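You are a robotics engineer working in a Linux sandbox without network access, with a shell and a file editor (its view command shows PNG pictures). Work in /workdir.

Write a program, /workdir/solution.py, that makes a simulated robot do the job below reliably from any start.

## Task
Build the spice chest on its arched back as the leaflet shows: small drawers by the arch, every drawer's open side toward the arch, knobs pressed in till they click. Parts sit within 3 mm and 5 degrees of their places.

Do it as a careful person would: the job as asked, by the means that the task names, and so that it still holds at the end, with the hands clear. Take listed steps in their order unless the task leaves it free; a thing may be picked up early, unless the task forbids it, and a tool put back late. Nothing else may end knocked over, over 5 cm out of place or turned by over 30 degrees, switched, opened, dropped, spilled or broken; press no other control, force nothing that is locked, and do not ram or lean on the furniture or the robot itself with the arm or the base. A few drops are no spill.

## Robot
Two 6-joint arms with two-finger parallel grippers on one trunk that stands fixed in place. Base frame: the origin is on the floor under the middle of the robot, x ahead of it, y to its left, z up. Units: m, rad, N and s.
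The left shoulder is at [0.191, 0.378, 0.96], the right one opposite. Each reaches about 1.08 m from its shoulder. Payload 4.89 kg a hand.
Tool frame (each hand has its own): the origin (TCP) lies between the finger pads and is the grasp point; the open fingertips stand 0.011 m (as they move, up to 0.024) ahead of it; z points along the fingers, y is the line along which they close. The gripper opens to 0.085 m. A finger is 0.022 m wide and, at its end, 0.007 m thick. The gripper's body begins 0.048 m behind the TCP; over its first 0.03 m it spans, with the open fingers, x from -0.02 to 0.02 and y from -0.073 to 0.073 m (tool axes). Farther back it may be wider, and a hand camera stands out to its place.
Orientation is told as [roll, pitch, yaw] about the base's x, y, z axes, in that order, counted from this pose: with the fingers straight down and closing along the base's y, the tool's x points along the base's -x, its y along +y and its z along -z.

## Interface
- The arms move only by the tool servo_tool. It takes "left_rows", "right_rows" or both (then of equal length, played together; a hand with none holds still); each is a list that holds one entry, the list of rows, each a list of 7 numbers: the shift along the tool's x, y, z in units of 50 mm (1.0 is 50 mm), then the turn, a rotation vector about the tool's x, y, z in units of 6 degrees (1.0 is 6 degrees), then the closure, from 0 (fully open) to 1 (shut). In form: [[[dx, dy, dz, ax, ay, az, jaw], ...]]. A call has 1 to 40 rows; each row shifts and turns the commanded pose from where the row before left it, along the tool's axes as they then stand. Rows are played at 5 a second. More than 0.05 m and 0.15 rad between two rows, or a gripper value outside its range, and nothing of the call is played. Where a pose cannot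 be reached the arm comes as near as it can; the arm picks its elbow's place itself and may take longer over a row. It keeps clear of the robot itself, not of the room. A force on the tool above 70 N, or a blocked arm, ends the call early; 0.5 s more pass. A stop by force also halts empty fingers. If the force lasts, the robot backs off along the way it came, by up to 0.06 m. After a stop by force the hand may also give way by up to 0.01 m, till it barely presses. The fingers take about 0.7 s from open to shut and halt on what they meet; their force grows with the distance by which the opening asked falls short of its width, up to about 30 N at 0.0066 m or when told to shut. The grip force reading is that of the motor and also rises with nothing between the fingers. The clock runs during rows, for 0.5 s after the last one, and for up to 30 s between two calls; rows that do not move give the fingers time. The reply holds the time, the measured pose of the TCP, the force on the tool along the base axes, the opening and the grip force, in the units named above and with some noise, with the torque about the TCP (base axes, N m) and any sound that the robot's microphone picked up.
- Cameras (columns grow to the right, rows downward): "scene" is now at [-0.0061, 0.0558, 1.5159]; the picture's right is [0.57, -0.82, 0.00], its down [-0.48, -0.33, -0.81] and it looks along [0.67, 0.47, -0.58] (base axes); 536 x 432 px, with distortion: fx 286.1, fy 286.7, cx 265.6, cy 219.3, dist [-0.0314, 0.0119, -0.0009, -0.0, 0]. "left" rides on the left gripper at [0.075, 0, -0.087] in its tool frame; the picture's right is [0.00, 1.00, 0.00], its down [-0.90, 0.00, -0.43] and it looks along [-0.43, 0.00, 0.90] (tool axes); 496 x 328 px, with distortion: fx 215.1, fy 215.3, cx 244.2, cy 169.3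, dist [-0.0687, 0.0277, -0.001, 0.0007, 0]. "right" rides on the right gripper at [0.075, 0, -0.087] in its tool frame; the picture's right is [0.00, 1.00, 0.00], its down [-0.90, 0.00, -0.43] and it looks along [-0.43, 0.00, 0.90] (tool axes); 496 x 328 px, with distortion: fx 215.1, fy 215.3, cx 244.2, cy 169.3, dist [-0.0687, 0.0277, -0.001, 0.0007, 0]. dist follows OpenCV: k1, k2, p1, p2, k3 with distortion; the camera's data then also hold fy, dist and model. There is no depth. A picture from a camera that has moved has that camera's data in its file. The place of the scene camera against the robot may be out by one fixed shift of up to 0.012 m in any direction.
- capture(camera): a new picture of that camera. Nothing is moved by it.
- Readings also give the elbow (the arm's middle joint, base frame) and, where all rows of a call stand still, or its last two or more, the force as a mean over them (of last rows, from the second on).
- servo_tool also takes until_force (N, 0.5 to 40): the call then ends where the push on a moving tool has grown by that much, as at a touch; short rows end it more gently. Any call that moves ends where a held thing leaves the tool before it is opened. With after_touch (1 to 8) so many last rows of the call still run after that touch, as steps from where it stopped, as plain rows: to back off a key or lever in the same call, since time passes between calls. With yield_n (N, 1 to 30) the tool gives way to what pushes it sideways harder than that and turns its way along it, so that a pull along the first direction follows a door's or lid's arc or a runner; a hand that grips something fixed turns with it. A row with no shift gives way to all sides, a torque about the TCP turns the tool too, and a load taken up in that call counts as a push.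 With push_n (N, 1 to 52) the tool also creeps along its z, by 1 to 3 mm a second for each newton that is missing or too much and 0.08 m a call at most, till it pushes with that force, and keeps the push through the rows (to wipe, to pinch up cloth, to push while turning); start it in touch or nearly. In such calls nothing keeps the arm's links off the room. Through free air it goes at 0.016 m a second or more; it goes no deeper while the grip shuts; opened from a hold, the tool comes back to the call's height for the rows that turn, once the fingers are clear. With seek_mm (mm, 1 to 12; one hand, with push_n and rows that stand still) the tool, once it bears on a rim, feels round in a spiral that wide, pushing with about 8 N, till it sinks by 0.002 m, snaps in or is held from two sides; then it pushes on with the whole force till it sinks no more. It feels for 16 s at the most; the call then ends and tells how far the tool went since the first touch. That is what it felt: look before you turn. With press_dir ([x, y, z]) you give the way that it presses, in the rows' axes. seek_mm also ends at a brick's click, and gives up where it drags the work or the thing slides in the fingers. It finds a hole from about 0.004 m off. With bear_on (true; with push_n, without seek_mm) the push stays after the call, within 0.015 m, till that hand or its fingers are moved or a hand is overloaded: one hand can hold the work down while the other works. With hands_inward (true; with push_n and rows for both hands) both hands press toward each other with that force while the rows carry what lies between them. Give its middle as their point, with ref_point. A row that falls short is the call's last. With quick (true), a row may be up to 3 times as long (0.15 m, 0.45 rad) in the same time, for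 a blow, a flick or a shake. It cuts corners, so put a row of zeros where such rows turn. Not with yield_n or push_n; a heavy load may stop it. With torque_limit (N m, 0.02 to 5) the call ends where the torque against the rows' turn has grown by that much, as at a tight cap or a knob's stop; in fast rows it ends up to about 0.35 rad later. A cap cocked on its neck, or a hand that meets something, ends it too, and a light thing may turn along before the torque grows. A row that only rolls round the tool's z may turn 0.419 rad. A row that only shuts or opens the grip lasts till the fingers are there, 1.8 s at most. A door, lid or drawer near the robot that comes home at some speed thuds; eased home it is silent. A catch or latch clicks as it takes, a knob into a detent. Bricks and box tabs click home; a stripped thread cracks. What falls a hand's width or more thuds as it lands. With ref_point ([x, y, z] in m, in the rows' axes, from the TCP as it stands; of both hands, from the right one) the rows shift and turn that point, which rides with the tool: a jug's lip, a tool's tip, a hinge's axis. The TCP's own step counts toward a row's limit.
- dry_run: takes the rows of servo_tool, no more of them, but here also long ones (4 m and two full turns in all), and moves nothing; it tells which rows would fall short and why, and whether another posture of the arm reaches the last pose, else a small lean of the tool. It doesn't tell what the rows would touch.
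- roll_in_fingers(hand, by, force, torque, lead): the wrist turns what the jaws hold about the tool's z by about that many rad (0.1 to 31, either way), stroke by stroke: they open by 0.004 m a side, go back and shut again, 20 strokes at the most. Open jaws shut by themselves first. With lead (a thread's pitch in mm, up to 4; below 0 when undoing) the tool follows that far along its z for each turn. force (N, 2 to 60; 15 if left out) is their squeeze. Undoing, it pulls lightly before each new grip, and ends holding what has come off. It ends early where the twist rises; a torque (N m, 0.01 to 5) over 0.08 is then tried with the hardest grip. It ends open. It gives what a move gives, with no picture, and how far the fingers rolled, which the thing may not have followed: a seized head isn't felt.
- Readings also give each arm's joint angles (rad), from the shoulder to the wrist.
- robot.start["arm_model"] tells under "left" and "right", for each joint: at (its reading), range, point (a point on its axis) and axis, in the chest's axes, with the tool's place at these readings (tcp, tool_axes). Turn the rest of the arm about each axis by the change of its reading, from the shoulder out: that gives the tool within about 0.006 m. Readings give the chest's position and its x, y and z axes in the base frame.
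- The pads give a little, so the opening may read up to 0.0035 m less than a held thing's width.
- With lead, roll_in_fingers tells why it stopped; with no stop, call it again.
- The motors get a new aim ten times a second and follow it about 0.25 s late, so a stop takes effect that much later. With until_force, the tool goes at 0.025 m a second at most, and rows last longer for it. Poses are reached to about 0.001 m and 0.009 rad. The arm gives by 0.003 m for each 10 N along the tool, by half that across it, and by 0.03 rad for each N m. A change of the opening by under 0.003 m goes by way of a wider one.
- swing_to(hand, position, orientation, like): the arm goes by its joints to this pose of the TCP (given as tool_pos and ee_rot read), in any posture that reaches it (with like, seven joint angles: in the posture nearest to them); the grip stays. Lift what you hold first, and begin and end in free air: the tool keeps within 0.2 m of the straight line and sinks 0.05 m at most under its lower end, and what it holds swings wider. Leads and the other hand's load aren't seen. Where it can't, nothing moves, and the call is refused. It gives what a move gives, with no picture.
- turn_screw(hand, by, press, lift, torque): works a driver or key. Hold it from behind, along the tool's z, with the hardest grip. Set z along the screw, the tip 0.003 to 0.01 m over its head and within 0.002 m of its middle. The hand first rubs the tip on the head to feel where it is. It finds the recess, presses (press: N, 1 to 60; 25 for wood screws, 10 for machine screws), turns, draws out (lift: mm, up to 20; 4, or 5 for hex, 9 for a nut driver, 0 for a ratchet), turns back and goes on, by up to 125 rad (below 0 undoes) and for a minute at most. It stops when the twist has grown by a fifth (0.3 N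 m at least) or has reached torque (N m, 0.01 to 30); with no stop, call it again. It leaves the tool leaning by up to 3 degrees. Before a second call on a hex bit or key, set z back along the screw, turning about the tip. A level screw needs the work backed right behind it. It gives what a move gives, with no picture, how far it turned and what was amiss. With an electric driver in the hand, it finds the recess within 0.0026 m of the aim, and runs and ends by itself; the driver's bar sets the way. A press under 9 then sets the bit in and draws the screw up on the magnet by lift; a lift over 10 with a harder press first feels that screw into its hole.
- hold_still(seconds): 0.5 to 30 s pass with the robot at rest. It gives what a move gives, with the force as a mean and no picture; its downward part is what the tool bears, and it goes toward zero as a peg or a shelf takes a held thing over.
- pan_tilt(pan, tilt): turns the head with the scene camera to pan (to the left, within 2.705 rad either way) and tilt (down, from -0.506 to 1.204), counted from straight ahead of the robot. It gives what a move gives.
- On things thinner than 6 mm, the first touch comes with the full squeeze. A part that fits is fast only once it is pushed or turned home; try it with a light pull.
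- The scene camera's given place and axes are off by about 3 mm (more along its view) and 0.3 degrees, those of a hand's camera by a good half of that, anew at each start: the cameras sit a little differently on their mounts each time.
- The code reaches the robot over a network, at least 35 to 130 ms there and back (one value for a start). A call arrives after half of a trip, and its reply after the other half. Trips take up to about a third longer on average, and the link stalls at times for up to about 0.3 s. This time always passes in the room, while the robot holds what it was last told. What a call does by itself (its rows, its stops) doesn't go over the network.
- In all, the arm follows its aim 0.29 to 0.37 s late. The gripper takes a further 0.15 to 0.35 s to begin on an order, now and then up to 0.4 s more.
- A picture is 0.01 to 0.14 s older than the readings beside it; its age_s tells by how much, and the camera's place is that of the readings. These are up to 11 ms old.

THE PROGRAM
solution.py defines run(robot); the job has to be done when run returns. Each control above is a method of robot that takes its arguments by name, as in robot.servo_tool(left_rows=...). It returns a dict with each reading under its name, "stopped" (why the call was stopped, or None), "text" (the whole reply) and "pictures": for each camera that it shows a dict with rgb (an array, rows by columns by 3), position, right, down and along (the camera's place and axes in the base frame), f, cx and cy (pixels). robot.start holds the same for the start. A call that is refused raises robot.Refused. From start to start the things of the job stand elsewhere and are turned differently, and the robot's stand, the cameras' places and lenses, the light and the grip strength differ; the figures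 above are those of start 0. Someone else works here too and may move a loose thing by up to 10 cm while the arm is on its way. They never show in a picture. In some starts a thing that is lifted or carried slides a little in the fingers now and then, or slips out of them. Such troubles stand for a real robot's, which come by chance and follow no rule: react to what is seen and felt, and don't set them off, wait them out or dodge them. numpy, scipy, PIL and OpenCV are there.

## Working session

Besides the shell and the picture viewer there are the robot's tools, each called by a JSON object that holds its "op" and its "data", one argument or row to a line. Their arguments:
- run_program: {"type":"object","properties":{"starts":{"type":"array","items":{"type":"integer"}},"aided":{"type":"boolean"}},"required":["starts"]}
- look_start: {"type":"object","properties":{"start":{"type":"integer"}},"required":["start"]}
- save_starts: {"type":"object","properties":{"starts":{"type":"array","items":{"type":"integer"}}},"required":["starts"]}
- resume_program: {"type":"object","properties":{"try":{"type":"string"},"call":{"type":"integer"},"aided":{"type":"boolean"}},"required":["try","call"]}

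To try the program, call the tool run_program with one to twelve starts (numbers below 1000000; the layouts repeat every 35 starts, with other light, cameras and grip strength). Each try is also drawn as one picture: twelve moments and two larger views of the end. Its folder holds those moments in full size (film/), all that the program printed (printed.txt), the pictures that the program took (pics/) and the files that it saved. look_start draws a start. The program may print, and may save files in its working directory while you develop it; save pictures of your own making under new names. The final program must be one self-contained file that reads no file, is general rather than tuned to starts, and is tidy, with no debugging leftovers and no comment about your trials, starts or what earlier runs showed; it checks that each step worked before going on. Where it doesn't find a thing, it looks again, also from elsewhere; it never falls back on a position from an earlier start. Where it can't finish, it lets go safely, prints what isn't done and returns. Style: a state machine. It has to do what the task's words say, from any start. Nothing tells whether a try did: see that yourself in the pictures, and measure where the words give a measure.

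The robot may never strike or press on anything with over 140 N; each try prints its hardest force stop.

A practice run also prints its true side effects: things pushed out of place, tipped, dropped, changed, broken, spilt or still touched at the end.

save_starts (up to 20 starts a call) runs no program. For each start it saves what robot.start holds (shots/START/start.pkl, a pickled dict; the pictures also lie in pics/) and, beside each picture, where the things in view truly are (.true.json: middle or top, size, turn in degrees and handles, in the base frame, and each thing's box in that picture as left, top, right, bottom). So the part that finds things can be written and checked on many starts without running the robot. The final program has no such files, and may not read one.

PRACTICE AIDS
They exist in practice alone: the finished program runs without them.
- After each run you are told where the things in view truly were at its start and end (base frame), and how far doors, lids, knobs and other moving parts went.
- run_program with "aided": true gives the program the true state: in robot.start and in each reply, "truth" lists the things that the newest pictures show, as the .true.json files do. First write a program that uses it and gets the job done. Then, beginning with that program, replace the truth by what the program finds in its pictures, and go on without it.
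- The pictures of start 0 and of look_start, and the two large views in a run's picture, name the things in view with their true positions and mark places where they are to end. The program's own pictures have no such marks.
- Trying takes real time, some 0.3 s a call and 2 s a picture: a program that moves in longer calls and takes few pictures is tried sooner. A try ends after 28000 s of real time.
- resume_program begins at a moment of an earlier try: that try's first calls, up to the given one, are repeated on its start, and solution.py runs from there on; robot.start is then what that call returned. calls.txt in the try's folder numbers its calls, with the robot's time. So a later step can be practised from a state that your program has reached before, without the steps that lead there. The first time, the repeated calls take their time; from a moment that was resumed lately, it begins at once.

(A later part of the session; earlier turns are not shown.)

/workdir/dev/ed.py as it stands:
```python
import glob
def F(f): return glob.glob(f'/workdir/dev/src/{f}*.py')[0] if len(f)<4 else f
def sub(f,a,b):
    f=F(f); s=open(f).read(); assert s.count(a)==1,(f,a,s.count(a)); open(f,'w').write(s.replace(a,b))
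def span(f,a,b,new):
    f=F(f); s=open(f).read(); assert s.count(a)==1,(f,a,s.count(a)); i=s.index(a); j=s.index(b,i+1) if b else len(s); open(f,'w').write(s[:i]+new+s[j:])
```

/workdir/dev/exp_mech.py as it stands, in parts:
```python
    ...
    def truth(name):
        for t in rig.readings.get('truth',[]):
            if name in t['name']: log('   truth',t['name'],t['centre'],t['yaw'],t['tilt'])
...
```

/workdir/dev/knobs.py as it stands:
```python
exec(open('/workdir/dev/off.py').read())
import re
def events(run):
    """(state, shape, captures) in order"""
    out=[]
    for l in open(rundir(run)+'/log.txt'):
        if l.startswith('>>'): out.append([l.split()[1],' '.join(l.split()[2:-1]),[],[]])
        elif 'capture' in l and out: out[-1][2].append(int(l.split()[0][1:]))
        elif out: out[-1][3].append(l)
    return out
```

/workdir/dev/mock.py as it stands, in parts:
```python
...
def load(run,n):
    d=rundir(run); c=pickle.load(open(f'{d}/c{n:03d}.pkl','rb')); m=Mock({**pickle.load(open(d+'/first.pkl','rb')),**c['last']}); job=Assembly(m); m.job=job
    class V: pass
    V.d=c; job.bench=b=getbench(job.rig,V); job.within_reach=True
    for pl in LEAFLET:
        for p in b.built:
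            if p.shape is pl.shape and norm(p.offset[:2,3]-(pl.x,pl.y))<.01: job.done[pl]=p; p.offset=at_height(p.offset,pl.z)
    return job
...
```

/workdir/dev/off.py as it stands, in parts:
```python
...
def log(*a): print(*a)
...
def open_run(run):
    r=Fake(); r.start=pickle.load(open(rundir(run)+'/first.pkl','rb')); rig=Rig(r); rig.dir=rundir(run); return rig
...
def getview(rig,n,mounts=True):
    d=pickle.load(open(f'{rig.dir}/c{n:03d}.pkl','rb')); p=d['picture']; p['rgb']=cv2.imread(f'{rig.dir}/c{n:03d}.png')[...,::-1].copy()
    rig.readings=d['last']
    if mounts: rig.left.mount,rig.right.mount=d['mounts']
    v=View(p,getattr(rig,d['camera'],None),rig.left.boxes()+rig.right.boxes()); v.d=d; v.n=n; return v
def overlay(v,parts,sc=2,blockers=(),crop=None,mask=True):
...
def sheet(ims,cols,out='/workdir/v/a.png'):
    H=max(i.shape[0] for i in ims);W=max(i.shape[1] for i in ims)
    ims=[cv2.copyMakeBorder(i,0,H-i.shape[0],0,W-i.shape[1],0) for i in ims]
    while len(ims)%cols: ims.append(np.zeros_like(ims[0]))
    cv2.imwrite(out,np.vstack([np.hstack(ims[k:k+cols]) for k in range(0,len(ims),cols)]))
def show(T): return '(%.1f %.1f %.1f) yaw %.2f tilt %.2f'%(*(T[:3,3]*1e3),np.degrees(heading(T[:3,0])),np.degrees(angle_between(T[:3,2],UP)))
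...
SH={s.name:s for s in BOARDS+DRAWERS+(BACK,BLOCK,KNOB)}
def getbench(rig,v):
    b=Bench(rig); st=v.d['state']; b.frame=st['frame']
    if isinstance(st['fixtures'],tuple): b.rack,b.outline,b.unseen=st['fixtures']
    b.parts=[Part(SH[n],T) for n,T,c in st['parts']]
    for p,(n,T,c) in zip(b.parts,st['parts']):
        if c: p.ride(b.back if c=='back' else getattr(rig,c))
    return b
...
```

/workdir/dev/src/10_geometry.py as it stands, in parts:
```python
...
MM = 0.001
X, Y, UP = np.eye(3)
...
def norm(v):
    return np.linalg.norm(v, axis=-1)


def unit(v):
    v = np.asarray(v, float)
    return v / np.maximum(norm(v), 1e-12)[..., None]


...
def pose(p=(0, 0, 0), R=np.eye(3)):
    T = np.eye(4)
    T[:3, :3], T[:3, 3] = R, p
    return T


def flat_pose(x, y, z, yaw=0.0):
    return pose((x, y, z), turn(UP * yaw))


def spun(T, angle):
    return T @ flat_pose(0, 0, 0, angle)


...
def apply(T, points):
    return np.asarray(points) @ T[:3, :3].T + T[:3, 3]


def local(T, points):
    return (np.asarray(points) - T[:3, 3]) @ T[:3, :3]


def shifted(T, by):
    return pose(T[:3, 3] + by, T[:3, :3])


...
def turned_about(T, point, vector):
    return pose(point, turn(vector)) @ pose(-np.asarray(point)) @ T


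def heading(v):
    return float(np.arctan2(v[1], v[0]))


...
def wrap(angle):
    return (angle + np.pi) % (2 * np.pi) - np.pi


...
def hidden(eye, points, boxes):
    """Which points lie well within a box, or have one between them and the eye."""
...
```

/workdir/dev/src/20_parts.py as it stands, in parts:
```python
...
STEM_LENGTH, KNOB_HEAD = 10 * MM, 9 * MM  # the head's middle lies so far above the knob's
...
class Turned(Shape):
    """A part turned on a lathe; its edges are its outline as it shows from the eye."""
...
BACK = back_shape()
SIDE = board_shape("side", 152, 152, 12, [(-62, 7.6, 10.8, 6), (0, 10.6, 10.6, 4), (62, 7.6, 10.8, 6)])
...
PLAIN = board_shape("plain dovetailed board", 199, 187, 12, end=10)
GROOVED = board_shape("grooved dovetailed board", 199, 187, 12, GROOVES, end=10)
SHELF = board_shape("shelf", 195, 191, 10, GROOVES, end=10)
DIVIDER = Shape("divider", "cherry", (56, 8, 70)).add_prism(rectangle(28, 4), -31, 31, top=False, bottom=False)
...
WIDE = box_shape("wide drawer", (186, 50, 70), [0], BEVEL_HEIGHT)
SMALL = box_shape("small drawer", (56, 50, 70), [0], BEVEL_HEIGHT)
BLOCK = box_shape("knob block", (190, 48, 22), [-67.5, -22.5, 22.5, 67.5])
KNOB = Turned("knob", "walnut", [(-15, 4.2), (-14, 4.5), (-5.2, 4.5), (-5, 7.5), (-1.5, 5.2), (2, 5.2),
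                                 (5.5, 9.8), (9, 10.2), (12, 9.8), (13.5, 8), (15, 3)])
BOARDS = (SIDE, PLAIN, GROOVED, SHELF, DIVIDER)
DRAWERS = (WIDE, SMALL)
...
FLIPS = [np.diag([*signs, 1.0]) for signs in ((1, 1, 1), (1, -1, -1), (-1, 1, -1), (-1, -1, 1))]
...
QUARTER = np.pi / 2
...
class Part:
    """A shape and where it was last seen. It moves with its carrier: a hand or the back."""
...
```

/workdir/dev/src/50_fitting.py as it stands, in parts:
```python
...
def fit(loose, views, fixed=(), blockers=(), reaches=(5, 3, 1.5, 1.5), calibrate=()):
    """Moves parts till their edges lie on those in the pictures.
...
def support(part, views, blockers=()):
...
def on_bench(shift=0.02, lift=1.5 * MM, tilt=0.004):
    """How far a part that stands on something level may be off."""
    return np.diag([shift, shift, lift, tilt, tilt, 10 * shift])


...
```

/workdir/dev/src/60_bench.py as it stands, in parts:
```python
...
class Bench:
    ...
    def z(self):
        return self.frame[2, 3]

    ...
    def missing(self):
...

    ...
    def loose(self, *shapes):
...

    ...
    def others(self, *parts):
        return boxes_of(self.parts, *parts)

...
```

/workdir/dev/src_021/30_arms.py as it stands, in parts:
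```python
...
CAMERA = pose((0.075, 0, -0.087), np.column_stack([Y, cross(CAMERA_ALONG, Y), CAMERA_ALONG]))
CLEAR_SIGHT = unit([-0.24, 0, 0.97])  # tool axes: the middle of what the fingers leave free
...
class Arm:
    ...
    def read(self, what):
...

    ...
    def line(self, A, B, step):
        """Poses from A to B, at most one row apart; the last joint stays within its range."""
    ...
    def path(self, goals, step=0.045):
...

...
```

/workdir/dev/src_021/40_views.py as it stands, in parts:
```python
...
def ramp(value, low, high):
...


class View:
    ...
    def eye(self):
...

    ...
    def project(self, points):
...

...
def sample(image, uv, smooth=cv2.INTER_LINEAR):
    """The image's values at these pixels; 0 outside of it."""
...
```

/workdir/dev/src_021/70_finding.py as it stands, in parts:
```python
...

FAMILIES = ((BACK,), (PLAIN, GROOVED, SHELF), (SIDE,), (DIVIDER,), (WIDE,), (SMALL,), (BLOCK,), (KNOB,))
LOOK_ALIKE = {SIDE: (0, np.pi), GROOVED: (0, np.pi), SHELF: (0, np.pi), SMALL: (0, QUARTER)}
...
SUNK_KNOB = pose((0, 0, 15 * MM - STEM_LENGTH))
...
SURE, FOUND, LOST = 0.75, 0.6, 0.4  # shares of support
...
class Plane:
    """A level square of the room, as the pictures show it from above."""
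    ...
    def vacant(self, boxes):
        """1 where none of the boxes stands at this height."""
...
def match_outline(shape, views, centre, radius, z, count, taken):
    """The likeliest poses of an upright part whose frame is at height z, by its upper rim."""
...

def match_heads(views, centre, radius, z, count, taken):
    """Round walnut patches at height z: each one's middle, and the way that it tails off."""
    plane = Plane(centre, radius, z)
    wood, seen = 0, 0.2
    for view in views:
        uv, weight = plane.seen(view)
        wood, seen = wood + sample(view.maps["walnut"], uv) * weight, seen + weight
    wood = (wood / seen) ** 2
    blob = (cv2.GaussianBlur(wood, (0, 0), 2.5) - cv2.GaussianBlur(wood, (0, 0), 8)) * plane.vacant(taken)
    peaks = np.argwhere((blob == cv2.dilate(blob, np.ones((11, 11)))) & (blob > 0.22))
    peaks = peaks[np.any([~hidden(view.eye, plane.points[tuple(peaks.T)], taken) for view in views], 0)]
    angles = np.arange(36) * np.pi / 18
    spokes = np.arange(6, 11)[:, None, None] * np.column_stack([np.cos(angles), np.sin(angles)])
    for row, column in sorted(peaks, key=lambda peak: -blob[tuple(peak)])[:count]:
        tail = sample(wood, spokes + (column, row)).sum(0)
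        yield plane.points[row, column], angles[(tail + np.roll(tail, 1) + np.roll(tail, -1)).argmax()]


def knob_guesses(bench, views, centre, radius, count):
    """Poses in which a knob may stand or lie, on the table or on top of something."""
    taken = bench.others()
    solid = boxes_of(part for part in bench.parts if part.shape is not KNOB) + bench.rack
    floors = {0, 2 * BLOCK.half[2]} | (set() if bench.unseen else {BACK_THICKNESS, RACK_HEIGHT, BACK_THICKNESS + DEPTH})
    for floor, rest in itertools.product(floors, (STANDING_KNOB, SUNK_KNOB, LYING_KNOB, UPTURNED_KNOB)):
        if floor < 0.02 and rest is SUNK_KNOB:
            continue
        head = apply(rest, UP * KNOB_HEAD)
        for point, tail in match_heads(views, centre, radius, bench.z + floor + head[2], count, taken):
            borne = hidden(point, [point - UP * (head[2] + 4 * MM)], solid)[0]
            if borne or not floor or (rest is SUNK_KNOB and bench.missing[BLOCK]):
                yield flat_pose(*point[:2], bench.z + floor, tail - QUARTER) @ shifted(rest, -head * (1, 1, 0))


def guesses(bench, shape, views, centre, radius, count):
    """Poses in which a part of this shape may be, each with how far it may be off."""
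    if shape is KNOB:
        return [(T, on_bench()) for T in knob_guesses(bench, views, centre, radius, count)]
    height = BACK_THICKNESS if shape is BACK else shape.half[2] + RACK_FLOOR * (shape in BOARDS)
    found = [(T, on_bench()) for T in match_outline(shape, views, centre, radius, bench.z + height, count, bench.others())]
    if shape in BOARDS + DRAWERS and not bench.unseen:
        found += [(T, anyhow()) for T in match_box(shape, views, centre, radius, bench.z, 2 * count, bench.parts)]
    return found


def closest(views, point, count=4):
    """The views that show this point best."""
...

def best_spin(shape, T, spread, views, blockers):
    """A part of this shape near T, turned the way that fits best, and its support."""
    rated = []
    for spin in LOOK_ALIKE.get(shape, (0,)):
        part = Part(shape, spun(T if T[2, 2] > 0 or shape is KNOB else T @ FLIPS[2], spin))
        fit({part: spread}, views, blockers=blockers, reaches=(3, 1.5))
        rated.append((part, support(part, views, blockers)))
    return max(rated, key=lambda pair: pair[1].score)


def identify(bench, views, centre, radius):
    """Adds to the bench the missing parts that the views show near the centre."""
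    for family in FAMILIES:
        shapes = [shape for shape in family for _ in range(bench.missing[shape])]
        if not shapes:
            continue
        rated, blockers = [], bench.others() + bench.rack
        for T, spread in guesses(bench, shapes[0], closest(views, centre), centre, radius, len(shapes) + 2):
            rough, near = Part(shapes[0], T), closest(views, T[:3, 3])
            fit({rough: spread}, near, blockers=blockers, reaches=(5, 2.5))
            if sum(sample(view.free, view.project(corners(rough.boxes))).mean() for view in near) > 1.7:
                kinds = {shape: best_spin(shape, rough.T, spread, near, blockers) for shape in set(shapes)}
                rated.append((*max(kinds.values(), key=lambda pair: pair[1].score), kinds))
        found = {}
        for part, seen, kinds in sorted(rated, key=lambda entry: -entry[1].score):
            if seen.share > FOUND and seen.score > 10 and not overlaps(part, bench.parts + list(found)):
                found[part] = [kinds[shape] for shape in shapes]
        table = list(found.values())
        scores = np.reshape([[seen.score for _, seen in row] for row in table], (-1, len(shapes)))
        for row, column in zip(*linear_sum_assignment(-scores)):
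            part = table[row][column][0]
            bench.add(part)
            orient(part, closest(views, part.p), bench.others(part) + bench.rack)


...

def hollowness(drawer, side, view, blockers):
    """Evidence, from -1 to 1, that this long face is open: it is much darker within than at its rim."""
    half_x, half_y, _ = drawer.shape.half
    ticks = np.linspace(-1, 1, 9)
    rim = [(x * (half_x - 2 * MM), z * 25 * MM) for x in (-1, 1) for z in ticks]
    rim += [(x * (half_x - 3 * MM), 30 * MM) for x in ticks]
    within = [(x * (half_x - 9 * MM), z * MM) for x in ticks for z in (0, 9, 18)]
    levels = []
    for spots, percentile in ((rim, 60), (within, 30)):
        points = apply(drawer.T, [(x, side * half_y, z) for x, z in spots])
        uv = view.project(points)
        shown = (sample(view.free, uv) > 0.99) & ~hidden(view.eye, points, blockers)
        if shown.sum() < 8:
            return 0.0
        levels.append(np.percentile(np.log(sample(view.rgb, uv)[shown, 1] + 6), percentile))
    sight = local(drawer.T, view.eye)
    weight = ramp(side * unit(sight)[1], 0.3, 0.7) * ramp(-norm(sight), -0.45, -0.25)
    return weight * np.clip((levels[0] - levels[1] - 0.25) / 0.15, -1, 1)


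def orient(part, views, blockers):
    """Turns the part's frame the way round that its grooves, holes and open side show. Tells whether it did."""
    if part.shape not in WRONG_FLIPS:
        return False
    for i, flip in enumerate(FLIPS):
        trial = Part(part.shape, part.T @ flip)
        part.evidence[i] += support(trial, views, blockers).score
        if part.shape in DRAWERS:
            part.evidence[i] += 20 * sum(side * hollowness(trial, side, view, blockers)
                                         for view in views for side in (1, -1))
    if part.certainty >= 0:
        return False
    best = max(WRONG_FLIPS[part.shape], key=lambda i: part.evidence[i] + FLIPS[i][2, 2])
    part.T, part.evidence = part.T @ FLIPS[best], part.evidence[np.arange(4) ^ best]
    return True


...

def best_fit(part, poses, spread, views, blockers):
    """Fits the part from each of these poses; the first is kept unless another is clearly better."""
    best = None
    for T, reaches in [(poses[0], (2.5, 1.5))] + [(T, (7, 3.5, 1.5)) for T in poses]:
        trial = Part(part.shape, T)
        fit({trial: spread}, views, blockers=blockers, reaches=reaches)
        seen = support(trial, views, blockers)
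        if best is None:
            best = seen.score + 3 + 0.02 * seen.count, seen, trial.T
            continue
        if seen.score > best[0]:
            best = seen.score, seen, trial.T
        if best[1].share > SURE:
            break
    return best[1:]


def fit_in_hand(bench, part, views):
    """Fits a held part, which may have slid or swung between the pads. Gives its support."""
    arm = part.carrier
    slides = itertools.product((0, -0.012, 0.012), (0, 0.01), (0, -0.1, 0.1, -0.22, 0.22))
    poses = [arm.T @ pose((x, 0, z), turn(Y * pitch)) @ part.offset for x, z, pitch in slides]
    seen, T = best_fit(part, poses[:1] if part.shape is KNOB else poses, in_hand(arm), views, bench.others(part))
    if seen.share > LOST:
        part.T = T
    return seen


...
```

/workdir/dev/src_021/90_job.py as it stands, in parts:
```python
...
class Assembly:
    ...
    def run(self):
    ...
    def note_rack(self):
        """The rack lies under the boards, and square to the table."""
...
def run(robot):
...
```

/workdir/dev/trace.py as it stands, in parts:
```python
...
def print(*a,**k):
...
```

View /workdir/v/a.png

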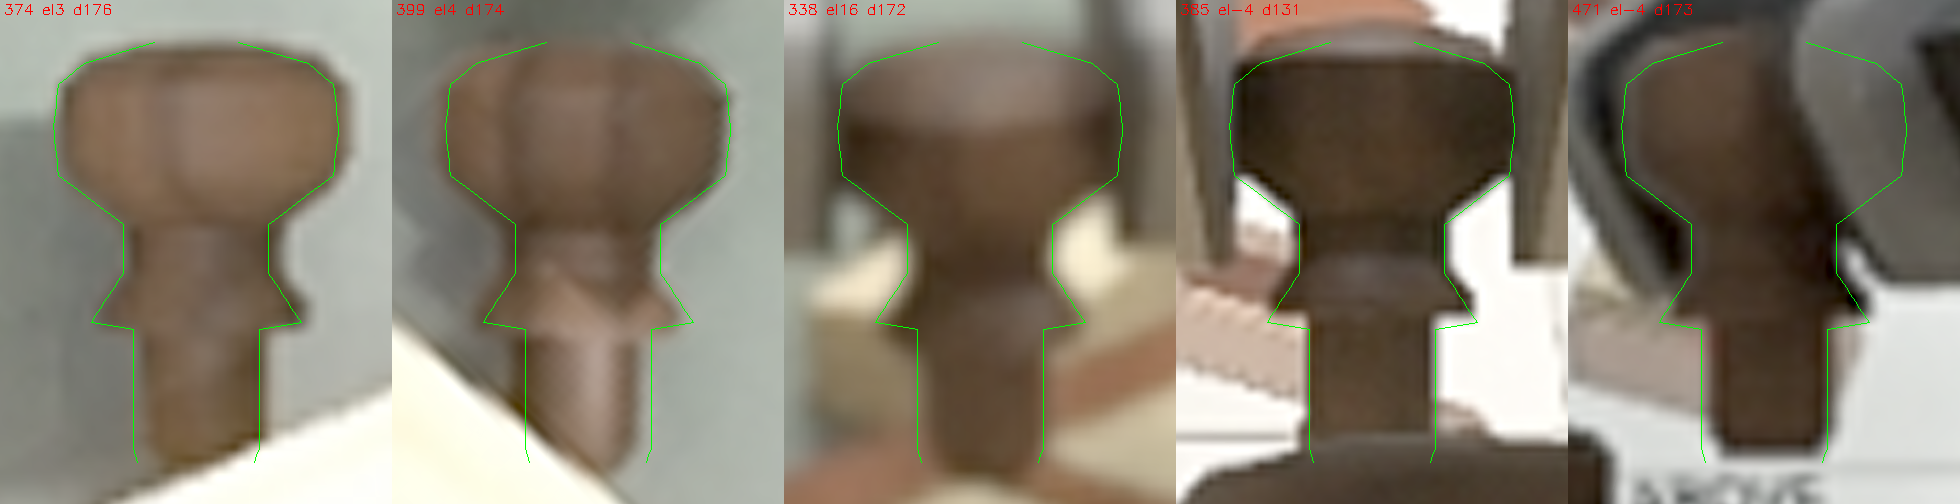

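```bash
cd /workdir && python3 - <<'E'
exec(open('dev/ed.py').read())
span('20','KNOB = Turned(','BOARDS =','''KNOB = Turned("knob", "walnut", [(-15, 3.7), (-13, 4.5), (-5.2, 4.5), (-5, 7.5), (-1.5, 5.4), (2, 5.4),
                                 (5.5, 9.8), (9, 10.5), (12.5, 10), (14.2, 7.5), (15, 3)])
''')
# ---- fitting helpers
span('70','def match_heads','def knob_guesses','''def match_heads(views, centre, radius, z, count, taken):
    """The middles of round walnut patches at height z."""
    plane = Plane(centre, radius, z)
    wood, seen = 0, 0.2
    for view in views:
        uv, weight = plane.seen(view)
        wood, seen = wood + sample(view.maps["walnut"], uv) * weight, seen + weight
    wood = (wood / seen) ** 2
    blob = (cv2.GaussianBlur(wood, (0, 0), 2.5) - cv2.GaussianBlur(wood, (0, 0), 8)) * plane.vacant(taken)
    peaks = (blob == cv2.dilate(blob, np.ones((11, 11)))) & (blob > 0.22)
    points = plane.points[peaks][np.argsort(-blob[peaks])]
    return points[np.any([~hidden(view.eye, points, taken) for view in views], 0)][:count]


''')
sub('70','for point, tail in match_heads','for point in match_heads')
sub('70','flat_pose(*point[:2], bench.z + floor, tail - QUARTER)','flat_pose(*point[:2], bench.z + floor)')
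span('70','def best_spin','def identify','''def near_misses(shape, T):
    """Poses whose edges are easily mistaken for those at T, and T itself."""
    if shape is KNOB and abs(T[2, 2]) < 0.5:
        return [turned_about(T, apply(T, UP * KNOB_HEAD), UP * yaw) for yaw in np.arange(18) * np.pi / 9]
    if shape in LONG_BOARDS:
        return [T @ pose(X * shift * MM) for shift in (0, -3, 3, -6, 6)]
    return [T]


def best_match(shape, poses, spread, views, blockers, reaches=(3, 1.5)):
    """The part that fits best, starting from each of these poses, and its support."""
    parts = [Part(shape, T) for T in poses]
    for part in parts:
        fit({part: spread}, views, blockers=blockers, reaches=reaches)
    return max(((part, support(part, views, blockers)) for part in parts), key=lambda pair: pair[1].score)


def best_spin(shape, T, *evidence):
    """A part of this shape near T, turned the way that fits best, and its support."""
    T = T if T[2, 2] > 0 or shape is KNOB else T @ FLIPS[2]
    return best_match(shape, [spun(near, spin) for near in near_misses(shape, T) for spin in LOOK_ALIKE.get(shape, (0,))], *evidence)


''')
sub('70','FAMILIES = ((BACK,), (PLAIN, GROOVED, SHELF), (SIDE,)','LONG_BOARDS = (PLAIN, GROOVED, SHELF)\nFAMILIES = ((BACK,), LONG_BOARDS, (SIDE,)')
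sub('70','''            fit({rough: spread}, near, blockers=blockers, reaches=(5, 2.5))
''','''            fit({rough: spread}, near, blockers=blockers, reaches=() if KNOB in family else (5, 2.5))
''')
span('70','def best_fit','def fit_in_hand','''def best_fit(part, poses, *evidence):
    """The support and the pose of the best fit from these poses; the first is kept unless another is clearly better."""
    best, seen = best_match(part.shape, poses[:1], *evidence, (2.5, 1.5))
    to_beat = seen.score + 3 + 0.02 * seen.count

    def consider(starts, reaches):
        nonlocal best, seen, to_beat
        other, other_seen = best_match(part.shape, starts, *evidence, reaches)
        if other_seen.score > to_beat:
            best, seen, to_beat = other, other_seen, other_seen.score

    for T in poses:
        consider([T], (7, 3.5, 1.5))
        if seen.share > SURE:
            break
    consider(near_misses(part.shape, best.T), (3, 1.5))
    return seen, best.T


''')
E
cat > dev/ev_survey.py <<'E'
"""replays identify on the recorded survey views; compares with the truth"""
exec(open('/workdir/dev/knobs.py').read())
NAME={SIDE:'chest side',PLAIN:'plain',GROOVED:'grooved',SHELF:'chest shelf',DIVIDER:'chest divider',WIDE:'wide',SMALL:'small',KNOB:'walnut',BLOCK:'zzz'}
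YAW={SIDE:-90,GROOVED:180,SHELF:0,WIDE:0,SMALL:0}
def one(run):
    t0=time.time(); rig=open_run(run); ev=[e for e in events(run) if e[0]=='survey' and e[2]]
    if not ev: return ''
    vs=[getview(rig,n) for n in ev[0][2][:12]]; b=getbench(rig,vs[0]); truth={}
    for v in vs:
        for t in v.d['truth'] or (): truth[tuple(t['centre'])]=t
    for k in range(3,len(vs)+1,3):
        A=0;B=0
        for v in vs[k-3:k]:
            d=v.given[:3,:3]@CAMERA[:3,:3].T@CLEAR_SIGHT; M=np.eye(3)-np.outer(d,d); A=A+M; B=B+M@v.eye
        identify(b,vs[:k],np.linalg.solve(A,B),.22)
        class J: bench=b
        if not b.rack: Assembly.note_rack(J)
    o=[]
    for p in b.parts[1:]:
        ts=[t for t in truth.values() if t['name'].startswith(NAME[p.shape])]
        if not ts: continue
        t=min(ts,key=lambda t:norm(t['centre']-p.p)); e=norm((t['centre']-p.p)*(1,1,.5))*1e3; bad=''
        if p.shape in YAW and abs(wrap(heading(p.T[:3,0])-np.radians(t['yaw']+YAW[p.shape])))>.1: bad='YAW'
        if p.shape is not KNOB and p.T[2,2]<0: bad+='UP'
        if e>2.2 or bad or p.certainty<10: o.append(f'{p.shape.name[:5]} e{e:.1f} c{p.certainty:.0f} {bad};')
    return f"{run[1:]} {len(vs)}v miss[{' '.join(s.name[:6]+str(n) for s,n in b.missing.items())}] {' '.join(o)} {time.time()-t0:.0f}s"
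if __name__=='__main__':
    import multiprocessing as mp
    cv2.setNumThreads(1)
    for r in mp.Pool(2).imap(one,[os.path.basename(a) for a in sys.argv[1:]]): print(r,flush=True)
E
timeout 550 python3 dev/ev_survey.py runs/018* runs/021*
```

```text
18_start1 9v miss[] wide  e0.6 c5 ; small e0.7 c8 ; small e0.7 c0 YAW; 5s
18_start11 6v miss[knob1] wide  e0.7 c0 ; small e0.4 c5 ; small e1.1 c8 ; 5s
18_start13 9v miss[] wide  e0.8 c4 ; 4s
18_start15 6v miss[knob2] side e0.2 c10 ; wide  e0.4 c5 YAW; small e0.7 c1 ; 4s
18_start16 6v miss[knob1] wide  e0.5 c10 ; 4s
18_start17 6v miss[knob1] side e0.3 c9 ; wide  e0.9 c16 YAW; 4s
18_start19 6v miss[] shelf e2.9 c17 ; side e0.2 c9 ; wide  e0.6 c4 YAW; small e0.9 c7 ; 5s
18_start2 9v miss[] side e0.4 c9 ; wide  e0.5 c3 ; 6s
18_start4 9v miss[] wide  e0.9 c0 YAW; small e0.9 c0 YAW; 6s
18_start5 12v miss[] wide  e0.9 c3 YAW; small e0.6 c7 YAW; 7s
21_start0 9v miss[knob1] side e1.0 c9 ; wide  e0.6 c2 YAW; small e0.5 c5 ; 5s
21_start11 6v miss[knob1] wide  e1.1 c1 ; small e0.7 c5 ; small e1.2 c8 ; 5s
21_start14 9v miss[] wide  e0.6 c6 ; small e0.7 c3 ; 4s
21_start16 12v miss[knob1] shelf e3.1 c21 ; side e0.2 c9 ; 5s

21_start23 9v miss[knob1] wide  e0.5 c2 ; 5s
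21_start6 12v miss[knob1] knob e537.1 cinf ; wide  e0.8 c5 ; 6s
21_start7 9v miss[] wide  e0.6 c16 YAW; 4s
21_start8 12v miss[] shelf e4.3 c13 ; side e0.2 c10 ; wide  e1.0 c0 YAW; 7s
21_start9 6v miss[knob1] wide  e0.8 c3 YAW; small e1.1 c3 ; small e2.6 c5 ; 4s
```

```bash
cd /workdir && grep "found knob\|>> survey" runs/021_start6/log.txt; cat > /tmp/d.py <<'E'
exec(open('/workdir/dev/knobs.py').read())
ims=[]
for run in ('021_start8','021_start16','018_start19'):
    rig=open_run(run); ev=[e for e in events(run) if e[0]=='survey' and e[2]]; vs=[getview(rig,n) for n in ev[0][2][:3]]; b=getbench(rig,vs[0])
    t=[t for t in vs[1].d['truth'] if 'shelf' in t['name']][0]; c=np.array(t['centre'])
    identify(b,vs,c-X*.06,.22); p=b.loose(SHELF)[0]; print(run,show(p.T),t['centre'],t['size'])
    print([ (d,round(support(Part(SHELF,shifted(p.T,Y*(c[1]-p.p[1]+d*MM))),vs,b.others(p)).score),round(support(Part(SHELF,shifted(p.T,Y*(c[1]-p.p[1]+d*MM))),vs).score)) for d in range(-5,6)])
    p.T=shifted(p.T,Y*(c[1]-p.p[1]))
    if run!='018_start19': ims+=[overlay(v,[p],sc=6,crop=(apply(p.T,(s*.095,0,.02)),300),mask=False) for v in vs for s in (1,-1)]
sheet(ims,6)
E
python3 /tmp/d.py
```

```text
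>> survey side cpu1
   found knob block (849.6 -313.6 750.4) yaw 85.62 tilt 0.07
   found knob (924.1 -441.3 755.9) yaw 58.73 tilt 0.01
   found knob (911.9 -210.0 755.6) yaw 99.46 tilt 0.00
   found knob (812.1 -276.1 746.5) yaw -81.76 tilt 76.00
021_start8 (887.5 310.3 778.2) yaw -90.15 tilt 0.46 [0.885, 0.312, 0.781] [0.195, 0.01, 0.07]
[(-5, 164, 199), (-4, 182, 215), (-3, 208, 241), (-2, 220, 255), (-1, 226, 254), (0, 217, 246), (1, 221, 250), (2, 215, 242), (3, 210, 240), (4, 187, 216), (5, 166, 195)]
021_start16 (837.5 260.8 778.4) yaw -90.32 tilt 0.63 [0.835, 0.262, 0.781] [0.195, 0.01, 0.07]
[(-5, 169, 193), (-4, 189, 213), (-3, 203, 230), (-2, 225, 250), (-1, 228, 248), (0, 214, 234), (1, 202, 223), (2, 204, 225), (3, 200, 223), (4, 185, 211), (5, 165, 194)]
018_start19 (886.8 310.0 778.7) yaw -90.06 tilt 0.22 [0.885, 0.312, 0.781] [0.195, 0.01, 0.07]
[(-5, 155, 145), (-4, 179, 169), (-3, 211, 202), (-2, 223, 213), (-1, 217, 206), (0, 206, 197), (1, 204, 189), (2, 196, 184), (3, 194, 182), (4, 169, 156), (5, 146, 132)]
```

View /workdir/v/a.png

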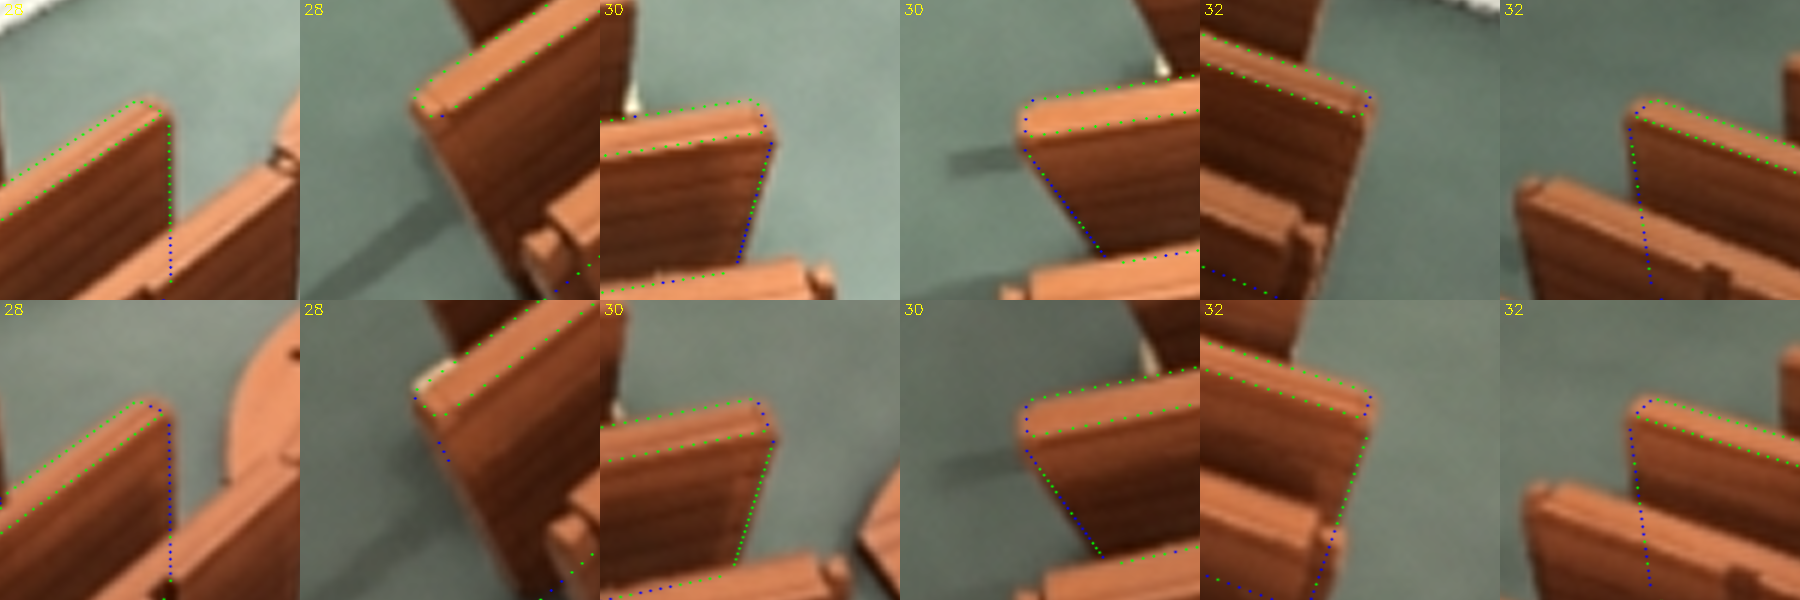

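```bash
cd /workdir && python3 - <<'E'
exec(open('dev/ed.py').read())
sub('70','found = [(T, on_bench()) for T in match_outline(shape, views, centre, radius, bench.z + height, count, bench.others())]','''upright = match_outline(shape, views, centre, radius, bench.z + height, count, bench.others())
    found = [(T, on_bench(0.02, 0.2 * MM, 0.002)) for T in upright]''')
sub('70','return [(T, on_bench()) for T in knob_guesses','return [(T, on_bench(0.02, 0.5 * MM)) for T in knob_guesses')
sub('/workdir/dev/ev_survey.py',"if e>2.2 or bad or p.certainty<10: o.append(f'{p.shape.name[:5]} e{e:.1f} c{p.certainty:.0f} {bad};')","if e>1.6 or (bad and p.certainty>2) or (p.certainty<10 and p.shape not in DRAWERS): o.append(f'{p.shape.name[:5]} e{e:.1f} c{p.certainty:.0f} {bad}{show(p.T) if e>9 else str()};')")
E
timeout 550 python3 dev/ev_survey.py runs/018* runs/021*
cat > dev/ev_hollow.py <<'E'
exec(open('/workdir/dev/knobs.py').read())
rows=[]
for run in sys.argv[1:]:
    run=os.path.basename(run); rig=open_run(run); E=events(run)
    for i,e in enumerate(E):
        if e[0]=='survey' and i<4 or e[0]=='align' and 'drawer' in e[1]:
            later=[n for f in E[i+1:] for n in f[2]]
            if not e[2] or not later: continue
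            v=getview(rig,later[0] if e[0]=='survey' else e[2][-1]); b=getbench(rig,v); Ts={p:p.T for p in b.parts}
            for p in b.parts: 
                p.was=p.carrier
            for p in b.parts: p.carrier=None; p.T=Ts[p]
            for n in e[2][:12]:
                v=getview(rig,n)
                for p in b.parts:
                    if p.shape not in DRAWERS or (e[0]=='align')!=(p.was in rig.arms): continue
                    t=[t for t in v.d['truth'] or () if 'spice drawer' in t['name'] and norm(t['centre']-p.p)<.01]
                    if not t: continue
                    q=Part(p.shape,flat_pose(*t[0]['centre'],np.radians(t[0]['yaw'])))
                    s=local(q.T,v.eye); side=np.sign(s[1])
                    if abs(unit(s)[1])<.3 or norm(s)>.45: continue
                    x,z=np.meshgrid(np.linspace(-1.1,1.1,60)*q.shape.half[0],np.linspace(.039,-.039,60)); P=apply(q.T,np.stack([x,0*x+side*.025,z],-1)); uv=v.project(P)
                    im=sample(v.rgb,uv); m=(sample(v.free,uv)<.99)|hidden(v.eye,P.reshape(-1,3),b.others(p)).reshape(60,60); im[m]=(0,0,120)
                    rows.append(dict(run=run,n=n,st=e[0],side=side,h=hollowness(q,side,v,b.others(p)),im=im.astype(np.uint8),s=s,shape=p.shape.name,T=q.T,bl=b.others(p)))
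pickle.dump(rows,open('/tmp/hollow.pkl','wb'))
E
timeout 500 python3 dev/ev_hollow.py runs/018* runs/021*; cat > /tmp/d.py <<'E'
exec(open('/workdir/dev/knobs.py').read())
rows=pickle.load(open('/tmp/hollow.pkl','rb'))
for st in ('survey','align'):
  for side in (1,-1):
    h=np.array([r['h']*side for r in rows if r['st']==st and r['side']==side and r['h']]); print(st,side,len(h),np.sort(h)[:12],np.median(h))
def tile(r):
    im=cv2.resize(r['im'][...,::-1],None,fx=2,fy=2); cv2.putText(im,'%s%s %+d %.2f'%(r['shape'][0],r['st'][0],r['side'],r['h']),(2,12),0,.4,(0,0,255)); return im
bad=sorted(rows,key=lambda r:r['h']*r['side'])[:28]; al=[r for r in rows if r['st']=='align' and r['h']]
sheet([tile(r) for r in bad+sorted(al,key=lambda r:r['h']*r['side'])[:28]],14)
E
python3 /tmp/d.py
```

```text
18_start1 9v miss[]  5s
18_start11 6v miss[] knob e549.4 cinf (739.6 345.5 767.0) yaw 0.20 tilt 0.00; 5s
18_start13 9v miss[]  4s
18_start15 6v miss[knob2] wide  e0.2 c4 YAW; 5s
18_start16 6v miss[knob1]  4s
18_start17 6v miss[knob1] side e0.4 c8 ; wide  e0.8 c16 YAW; 5s
18_start19 6v miss[] side e0.1 c9 ; wide  e0.4 c4 YAW; 5s
18_start2 9v miss[] side e0.4 c9 ; 6s
18_start4 9v miss[]  6s
18_start5 12v miss[] wide  e0.8 c3 YAW; small e0.5 c7 YAW; 7s
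21_start0 9v miss[knob1] side e0.8 c8 ; wide  e0.4 c3 YAW; 5s
21_start11 6v miss[knob1]  5s
21_start14 9v miss[]  4s
21_start16 12v miss[knob1] side e0.2 c9 ; 6s

21_start23 9v miss[knob1]  6s
21_start6 12v miss[] knob e537.3 cinf (688.8 278.8 766.8) yaw -0.20 tilt 0.00; knob e379.2 cinf (740.5 128.2 766.9) yaw -0.08 tilt 0.00; 6s
21_start7 9v miss[] wide  e0.4 c16 YAW; 4s
21_start8 12v miss[] side e0.2 c9 ; 7s
21_start9 6v miss[knob1] wide  e0.4 c3 YAW; 4s
survey 1 61 [-0.39 -0.39 -0.19 -0.13 -0.11 -0.07 -0.03 -0.03 -0.02  0.    0.01  0.02] 0.26610710979040136
survey -1 109 [-0.17 -0.11 -0.11  0.    0.    0.    0.    0.    0.    0.    0.    0.01] 0.14133346132444885
align 1 31 [0.14 0.27 0.32 0.36 0.47 0.48 0.48 0.48 0.51 0.51 0.51 0.52] 0.8224861238070182
align -1 75 [-0.5  -0.2  -0.14  0.13  0.2   0.24  0.33  0.39  0.43  0.44  0.45  0.45] 0.7128397226333618
```

View /workdir/v/a.png

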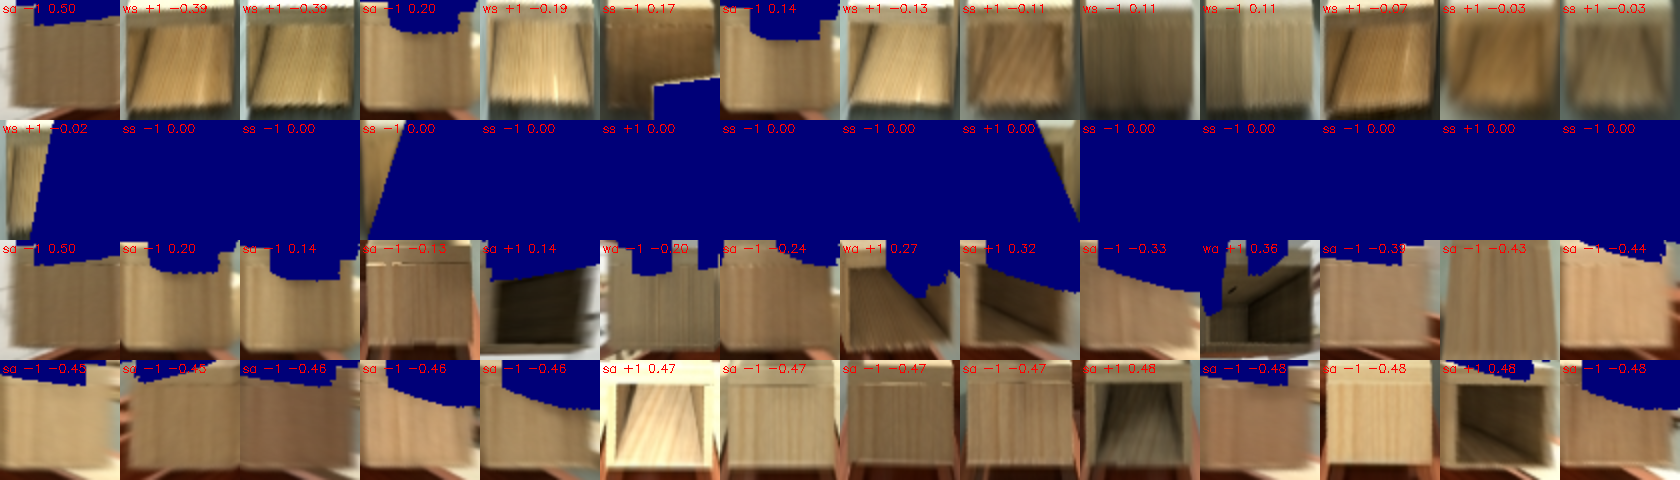

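```bash
cd /workdir && python3 - <<'E'
exec(open('dev/ed.py').read())
f='/workdir/dev/ev_hollow.py'
sub(f,"b=getbench(rig,v); Ts=","b=getbench(rig,v)\n            if e[0]=='align': vs=[getview(rig,n) for n in e[2]]; fit_in_hand(b,[p for p in b.parts if p.carrier in rig.arms][0],vs)\n            Ts=")
sub(f,"q=Part(p.shape,flat_pose(*t[0]['centre'],np.radians(t[0]['yaw'])))","q=Part(p.shape,p.T if np.cos(heading(p.T[:3,0])-np.radians(t[0]['yaw']))>0 else p.T@FLIPS[3])")
sub(f,"im=im.astype(np.uint8),","im=im.astype(np.uint8),m=m,")
E
timeout 500 python3 dev/ev_hollow.py runs/018* runs/021* runs/016* runs/015* 2>&1 | tail -n 2; cat > /tmp/d.py <<'E'
exec(open('/workdir/dev/knobs.py').read())
import warnings; warnings.simplefilter('ignore')
rows=[r for r in pickle.load(open('/tmp/hollow.pkl','rb')) if r['h']]
P=np.full((500,1500,3),255,np.uint8)
for r in rows:
    h=SH[r['shape']].half; x,z=np.meshgrid(np.linspace(-1.1,1.1,60)*h[0],np.linspace(.039,-.039,60))
    L=np.log(r['im'][...,1]+6.); L[r['m']]=np.nan
    inn=(abs(x)<h[0]-.006)&(z<.021)&(z>-.026); W=np.where(inn,L,np.nan)
    rim=((abs(abs(x)-h[0]+.002)<max(.001,h[0]/55))&(abs(z)<.025))|((abs(x)<h[0]-.003)&(abs(z-.03)<.001))
    f1=np.nanpercentile(L[rim],50)-np.nanpercentile(W,25)
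    f2=np.nanpercentile(np.nanmax(W,0)-np.nanmin(W,0),75); f3=np.nanpercentile(W,95)-np.nanpercentile(W,5)
    # junctions
    s=r['s']; ray=np.stack([x,0*x+r['side']*.025,z],-1)-s
    t=np.stack([(np.sign(ray[...,0])*(h[0]-.004)-x)/ray[...,0],.046/abs(ray[...,1]),(-.031-z)/ray[...,2]],-1); cls=t.argmin(-1)+3*(t.argmin(-1)==0)*(ray[...,0]>0)
    med=[np.nanmedian(W[cls==c]) for c in range(4) if np.isfinite(W[cls==c]).sum()>25]+[np.nanmedian(L[rim])]
    f4=np.ptp(med); r['f']=(f1,f2,f3,f4)
    col=(0,0,255) if r['side']>0 else (255,0,0)
    for k,f in enumerate((f2,f3,f4)):
        if np.isfinite(f1+f): cv2.circle(P,(int(k*500+150+np.clip(f1,-.45,1.1)*300),int(490-min(f,1.2)*400)),4,col,-1 if r['st']=='align' else 1)
for k in range(3):
    for g in (0,.25): cv2.line(P,(int(k*500+150+g*300),0),(int(k*500+150+g*300),500),(200,200,200))
for g in (0,.2,.4): cv2.line(P,(0,int(490-g*400)),(1500,int(490-g*400)),(200,200,200))
def tile(r):
    im=cv2.resize(r['im'][...,::-1],(100,100)); cv2.putText(im,'%s%s %+d %.2f'%(r['shape'][0],r['st'][0],r['side'],r['f'][3]),(2,12),0,.4,(0,0,255)); return im
a=sorted([r for r in rows if r['side']>0],key=lambda r:r['f'][3])[:15]; c=sorted([r for r in rows if r['side']<0],key=lambda r:-r['f'][3])[:15]
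cv2.imwrite('v/a.png',np.vstack([P,np.hstack(list(map(tile,a))),np.hstack(list(map(tile,c)))])); print(len(rows))
E
python3 /tmp/d.py
```

```text
329
```

View /workdir/v/a.png

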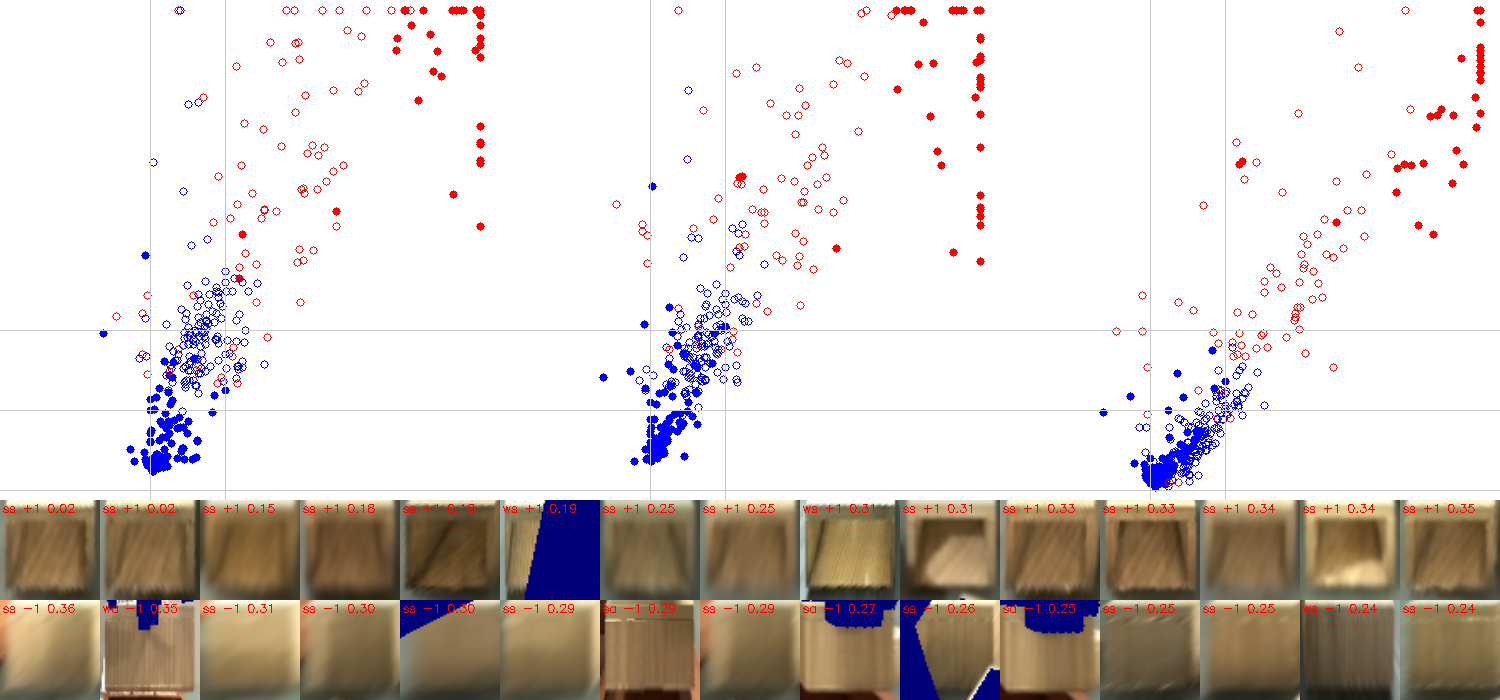

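```bash
cd /workdir && python3 - <<'E'
exec(open('dev/ed.py').read())
span('70','def hollowness','def orient','''def hollowness(drawer, side, view, blockers):
    """Evidence, from -1 to 1, that this long face is open: its rim and the inner walls differ in shade."""
    half, sight = drawer.shape.half, local(drawer.T, view.eye)
    spots = np.array(list(itertools.product(np.linspace(-1, 1, 31) * (half[0] - 2 * MM), [side * half[1]],
                                            np.arange(-26, 31, 2) * MM)))
    rays, points = spots - sight, apply(drawer.T, spots)
    zone = ((np.sign(rays) * (half - 4 * MM) - spots) / rays).argmin(1)
    zone[(zone == 0) & (rays[:, 0] > 0)] = 3
    inset = np.minimum(half[0] - np.abs(spots[:, 0]), (half[2] - spots[:, 2]) / 2.4)
    zone[inset < 6 * MM], zone[inset < 2.5 * MM] = -1, 4
    uv = view.project(points)
    zone[(sample(view.free, uv) < 0.99) | hidden(view.eye, points, blockers)] = -1
    shades = [np.median(np.log(sample(view.rgb, uv)[zone == k, 1] + 6)) for k in range(5) if (zone == k).sum() > 8]
    if len(shades) < 2:
        return 0.0
    level = ramp(-unit(sight)[2], -0.75, -0.6)  # seen steeply, an open face may well look shut
    weight = ramp(side * unit(sight)[1], 0.3, 0.7) * ramp(-norm(sight), -0.45, -0.25) * max(level, 0.08)
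    return weight * np.clip((np.ptp(shades) - 0.28 - 0.17 * level) / 0.15, -1, 1)


''')
sub('70','(rest is SUNK_KNOB and bench.missing[BLOCK])','(rest is SUNK_KNOB and bench.missing[BLOCK])')
sub('/workdir/dev/ev_survey.py',"        if e>1.6 or","        if p.shape is KNOB and os.environ.get('K'): o.append('%s%.2f/%d'%('F'*int(e>5)+'l'*int(p.T[2,2]<.5)+'s'*int(p.p[2]>.76),*support(p,closest(vs,p.p),b.others(p)+b.rack)))\n        if e>1.6 or")
E
timeout 500 python3 dev/ev_hollow.py runs/018* runs/021* runs/016* runs/015* 2>&1 | tail -n 2; cat > /tmp/d.py <<'E'
exec(open('/workdir/dev/knobs.py').read())
rows=pickle.load(open('/tmp/hollow.pkl','rb'))
for st in ('survey','align'):
  for side in (1,-1):
    h=np.array([r['h']*side for r in rows if r['st']==st and r['side']==side and r['h']]); print(st,side,len(h),np.sort(h)[:12],np.median(h),(h<0).sum())
E
python3 /tmp/d.py; K=1 timeout 550 python3 dev/ev_survey.py runs/018* runs/021* | sed 's/side e[^;]*;//'
```

```text
survey 1 75 [-0.02 -0.02 -0.01 -0.01 -0.   -0.   -0.    0.    0.    0.    0.    0.  ] 0.023420532931221382 7
survey -1 129 [-0. -0. -0.  0.  0.  0.  0.  0.  0.  0.  0.  0.] 0.019892551070080478 3
align 1 43 [0.04 0.04 0.04 0.04 0.04 0.04 0.04 0.14 0.26 0.3  0.35 0.47] 0.9436257162600824 0
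align -1 86 [0.   0.04 0.04 0.04 0.04 0.04 0.04 0.04 0.04 0.04 0.04 0.04] 0.754303623050274 0
18_start1 9v miss[] 0.86/166 0.83/176 0.90/176 0.88/131 4s
18_start11 6v miss[] Fs0.65/55 knob e549.4 cinf (739.6 345.5 767.0) yaw 0.20 tilt 0.00; 0.86/176 0.83/153 0.77/176 5s
18_start13 9v miss[] 0.93/176 0.93/176 0.83/160 0.95/176 4s
18_start15 6v miss[knob2] 0.78/176 0.76/174 5s
18_start16 6v miss[knob1] 0.83/165 0.90/119 0.83/122 5s
18_start17 6v miss[knob1]  s0.93/120 0.85/128 0.83/132 5s
18_start19 6v miss[]  0.90/170 0.93/129 0.94/125 0.87/132 5s
18_start2 9v miss[]  s0.91/124 0.80/138 0.76/148 0.71/84 6s
18_start4 9v miss[] 0.78/176 s0.88/122 0.70/151 0.77/84 7s
18_start5 12v miss[] 0.94/176 0.95/176 0.93/176 s0.93/128 8s
21_start0 9v miss[knob1]  l0.90/176 0.83/176 0.89/176 5s
21_start11 6v miss[knob1] 0.88/176 0.80/176 0.83/151 6s
21_start14 9v miss[] 0.93/176 0.97/166 l0.87/97 l0.87/90 5s
21_start16 12v miss[knob1]  0.77/164 0.88/176 0.84/118 6s

21_start23 9v miss[knob1] 0.82/176 0.83/176 0.81/158 6s
21_start6 12v miss[] Fs0.61/86 knob e537.3 cinf (688.8 278.8 766.8) yaw -0.20 tilt 0.00; Fs0.59/66 knob e379.2 cinf (740.5 128.2 766.9) yaw -0.08 tilt 0.00; 0.94/176 0.85/176 7s
21_start7 9v miss[] 0.83/119 0.83/123 0.85/106 l0.73/113 5s
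21_start8 12v miss[]  0.87/176 0.86/159 s0.94/126 l0.77/143 7s
21_start9 6v miss[knob1] s0.89/104 0.75/146 0.74/119 5s
```

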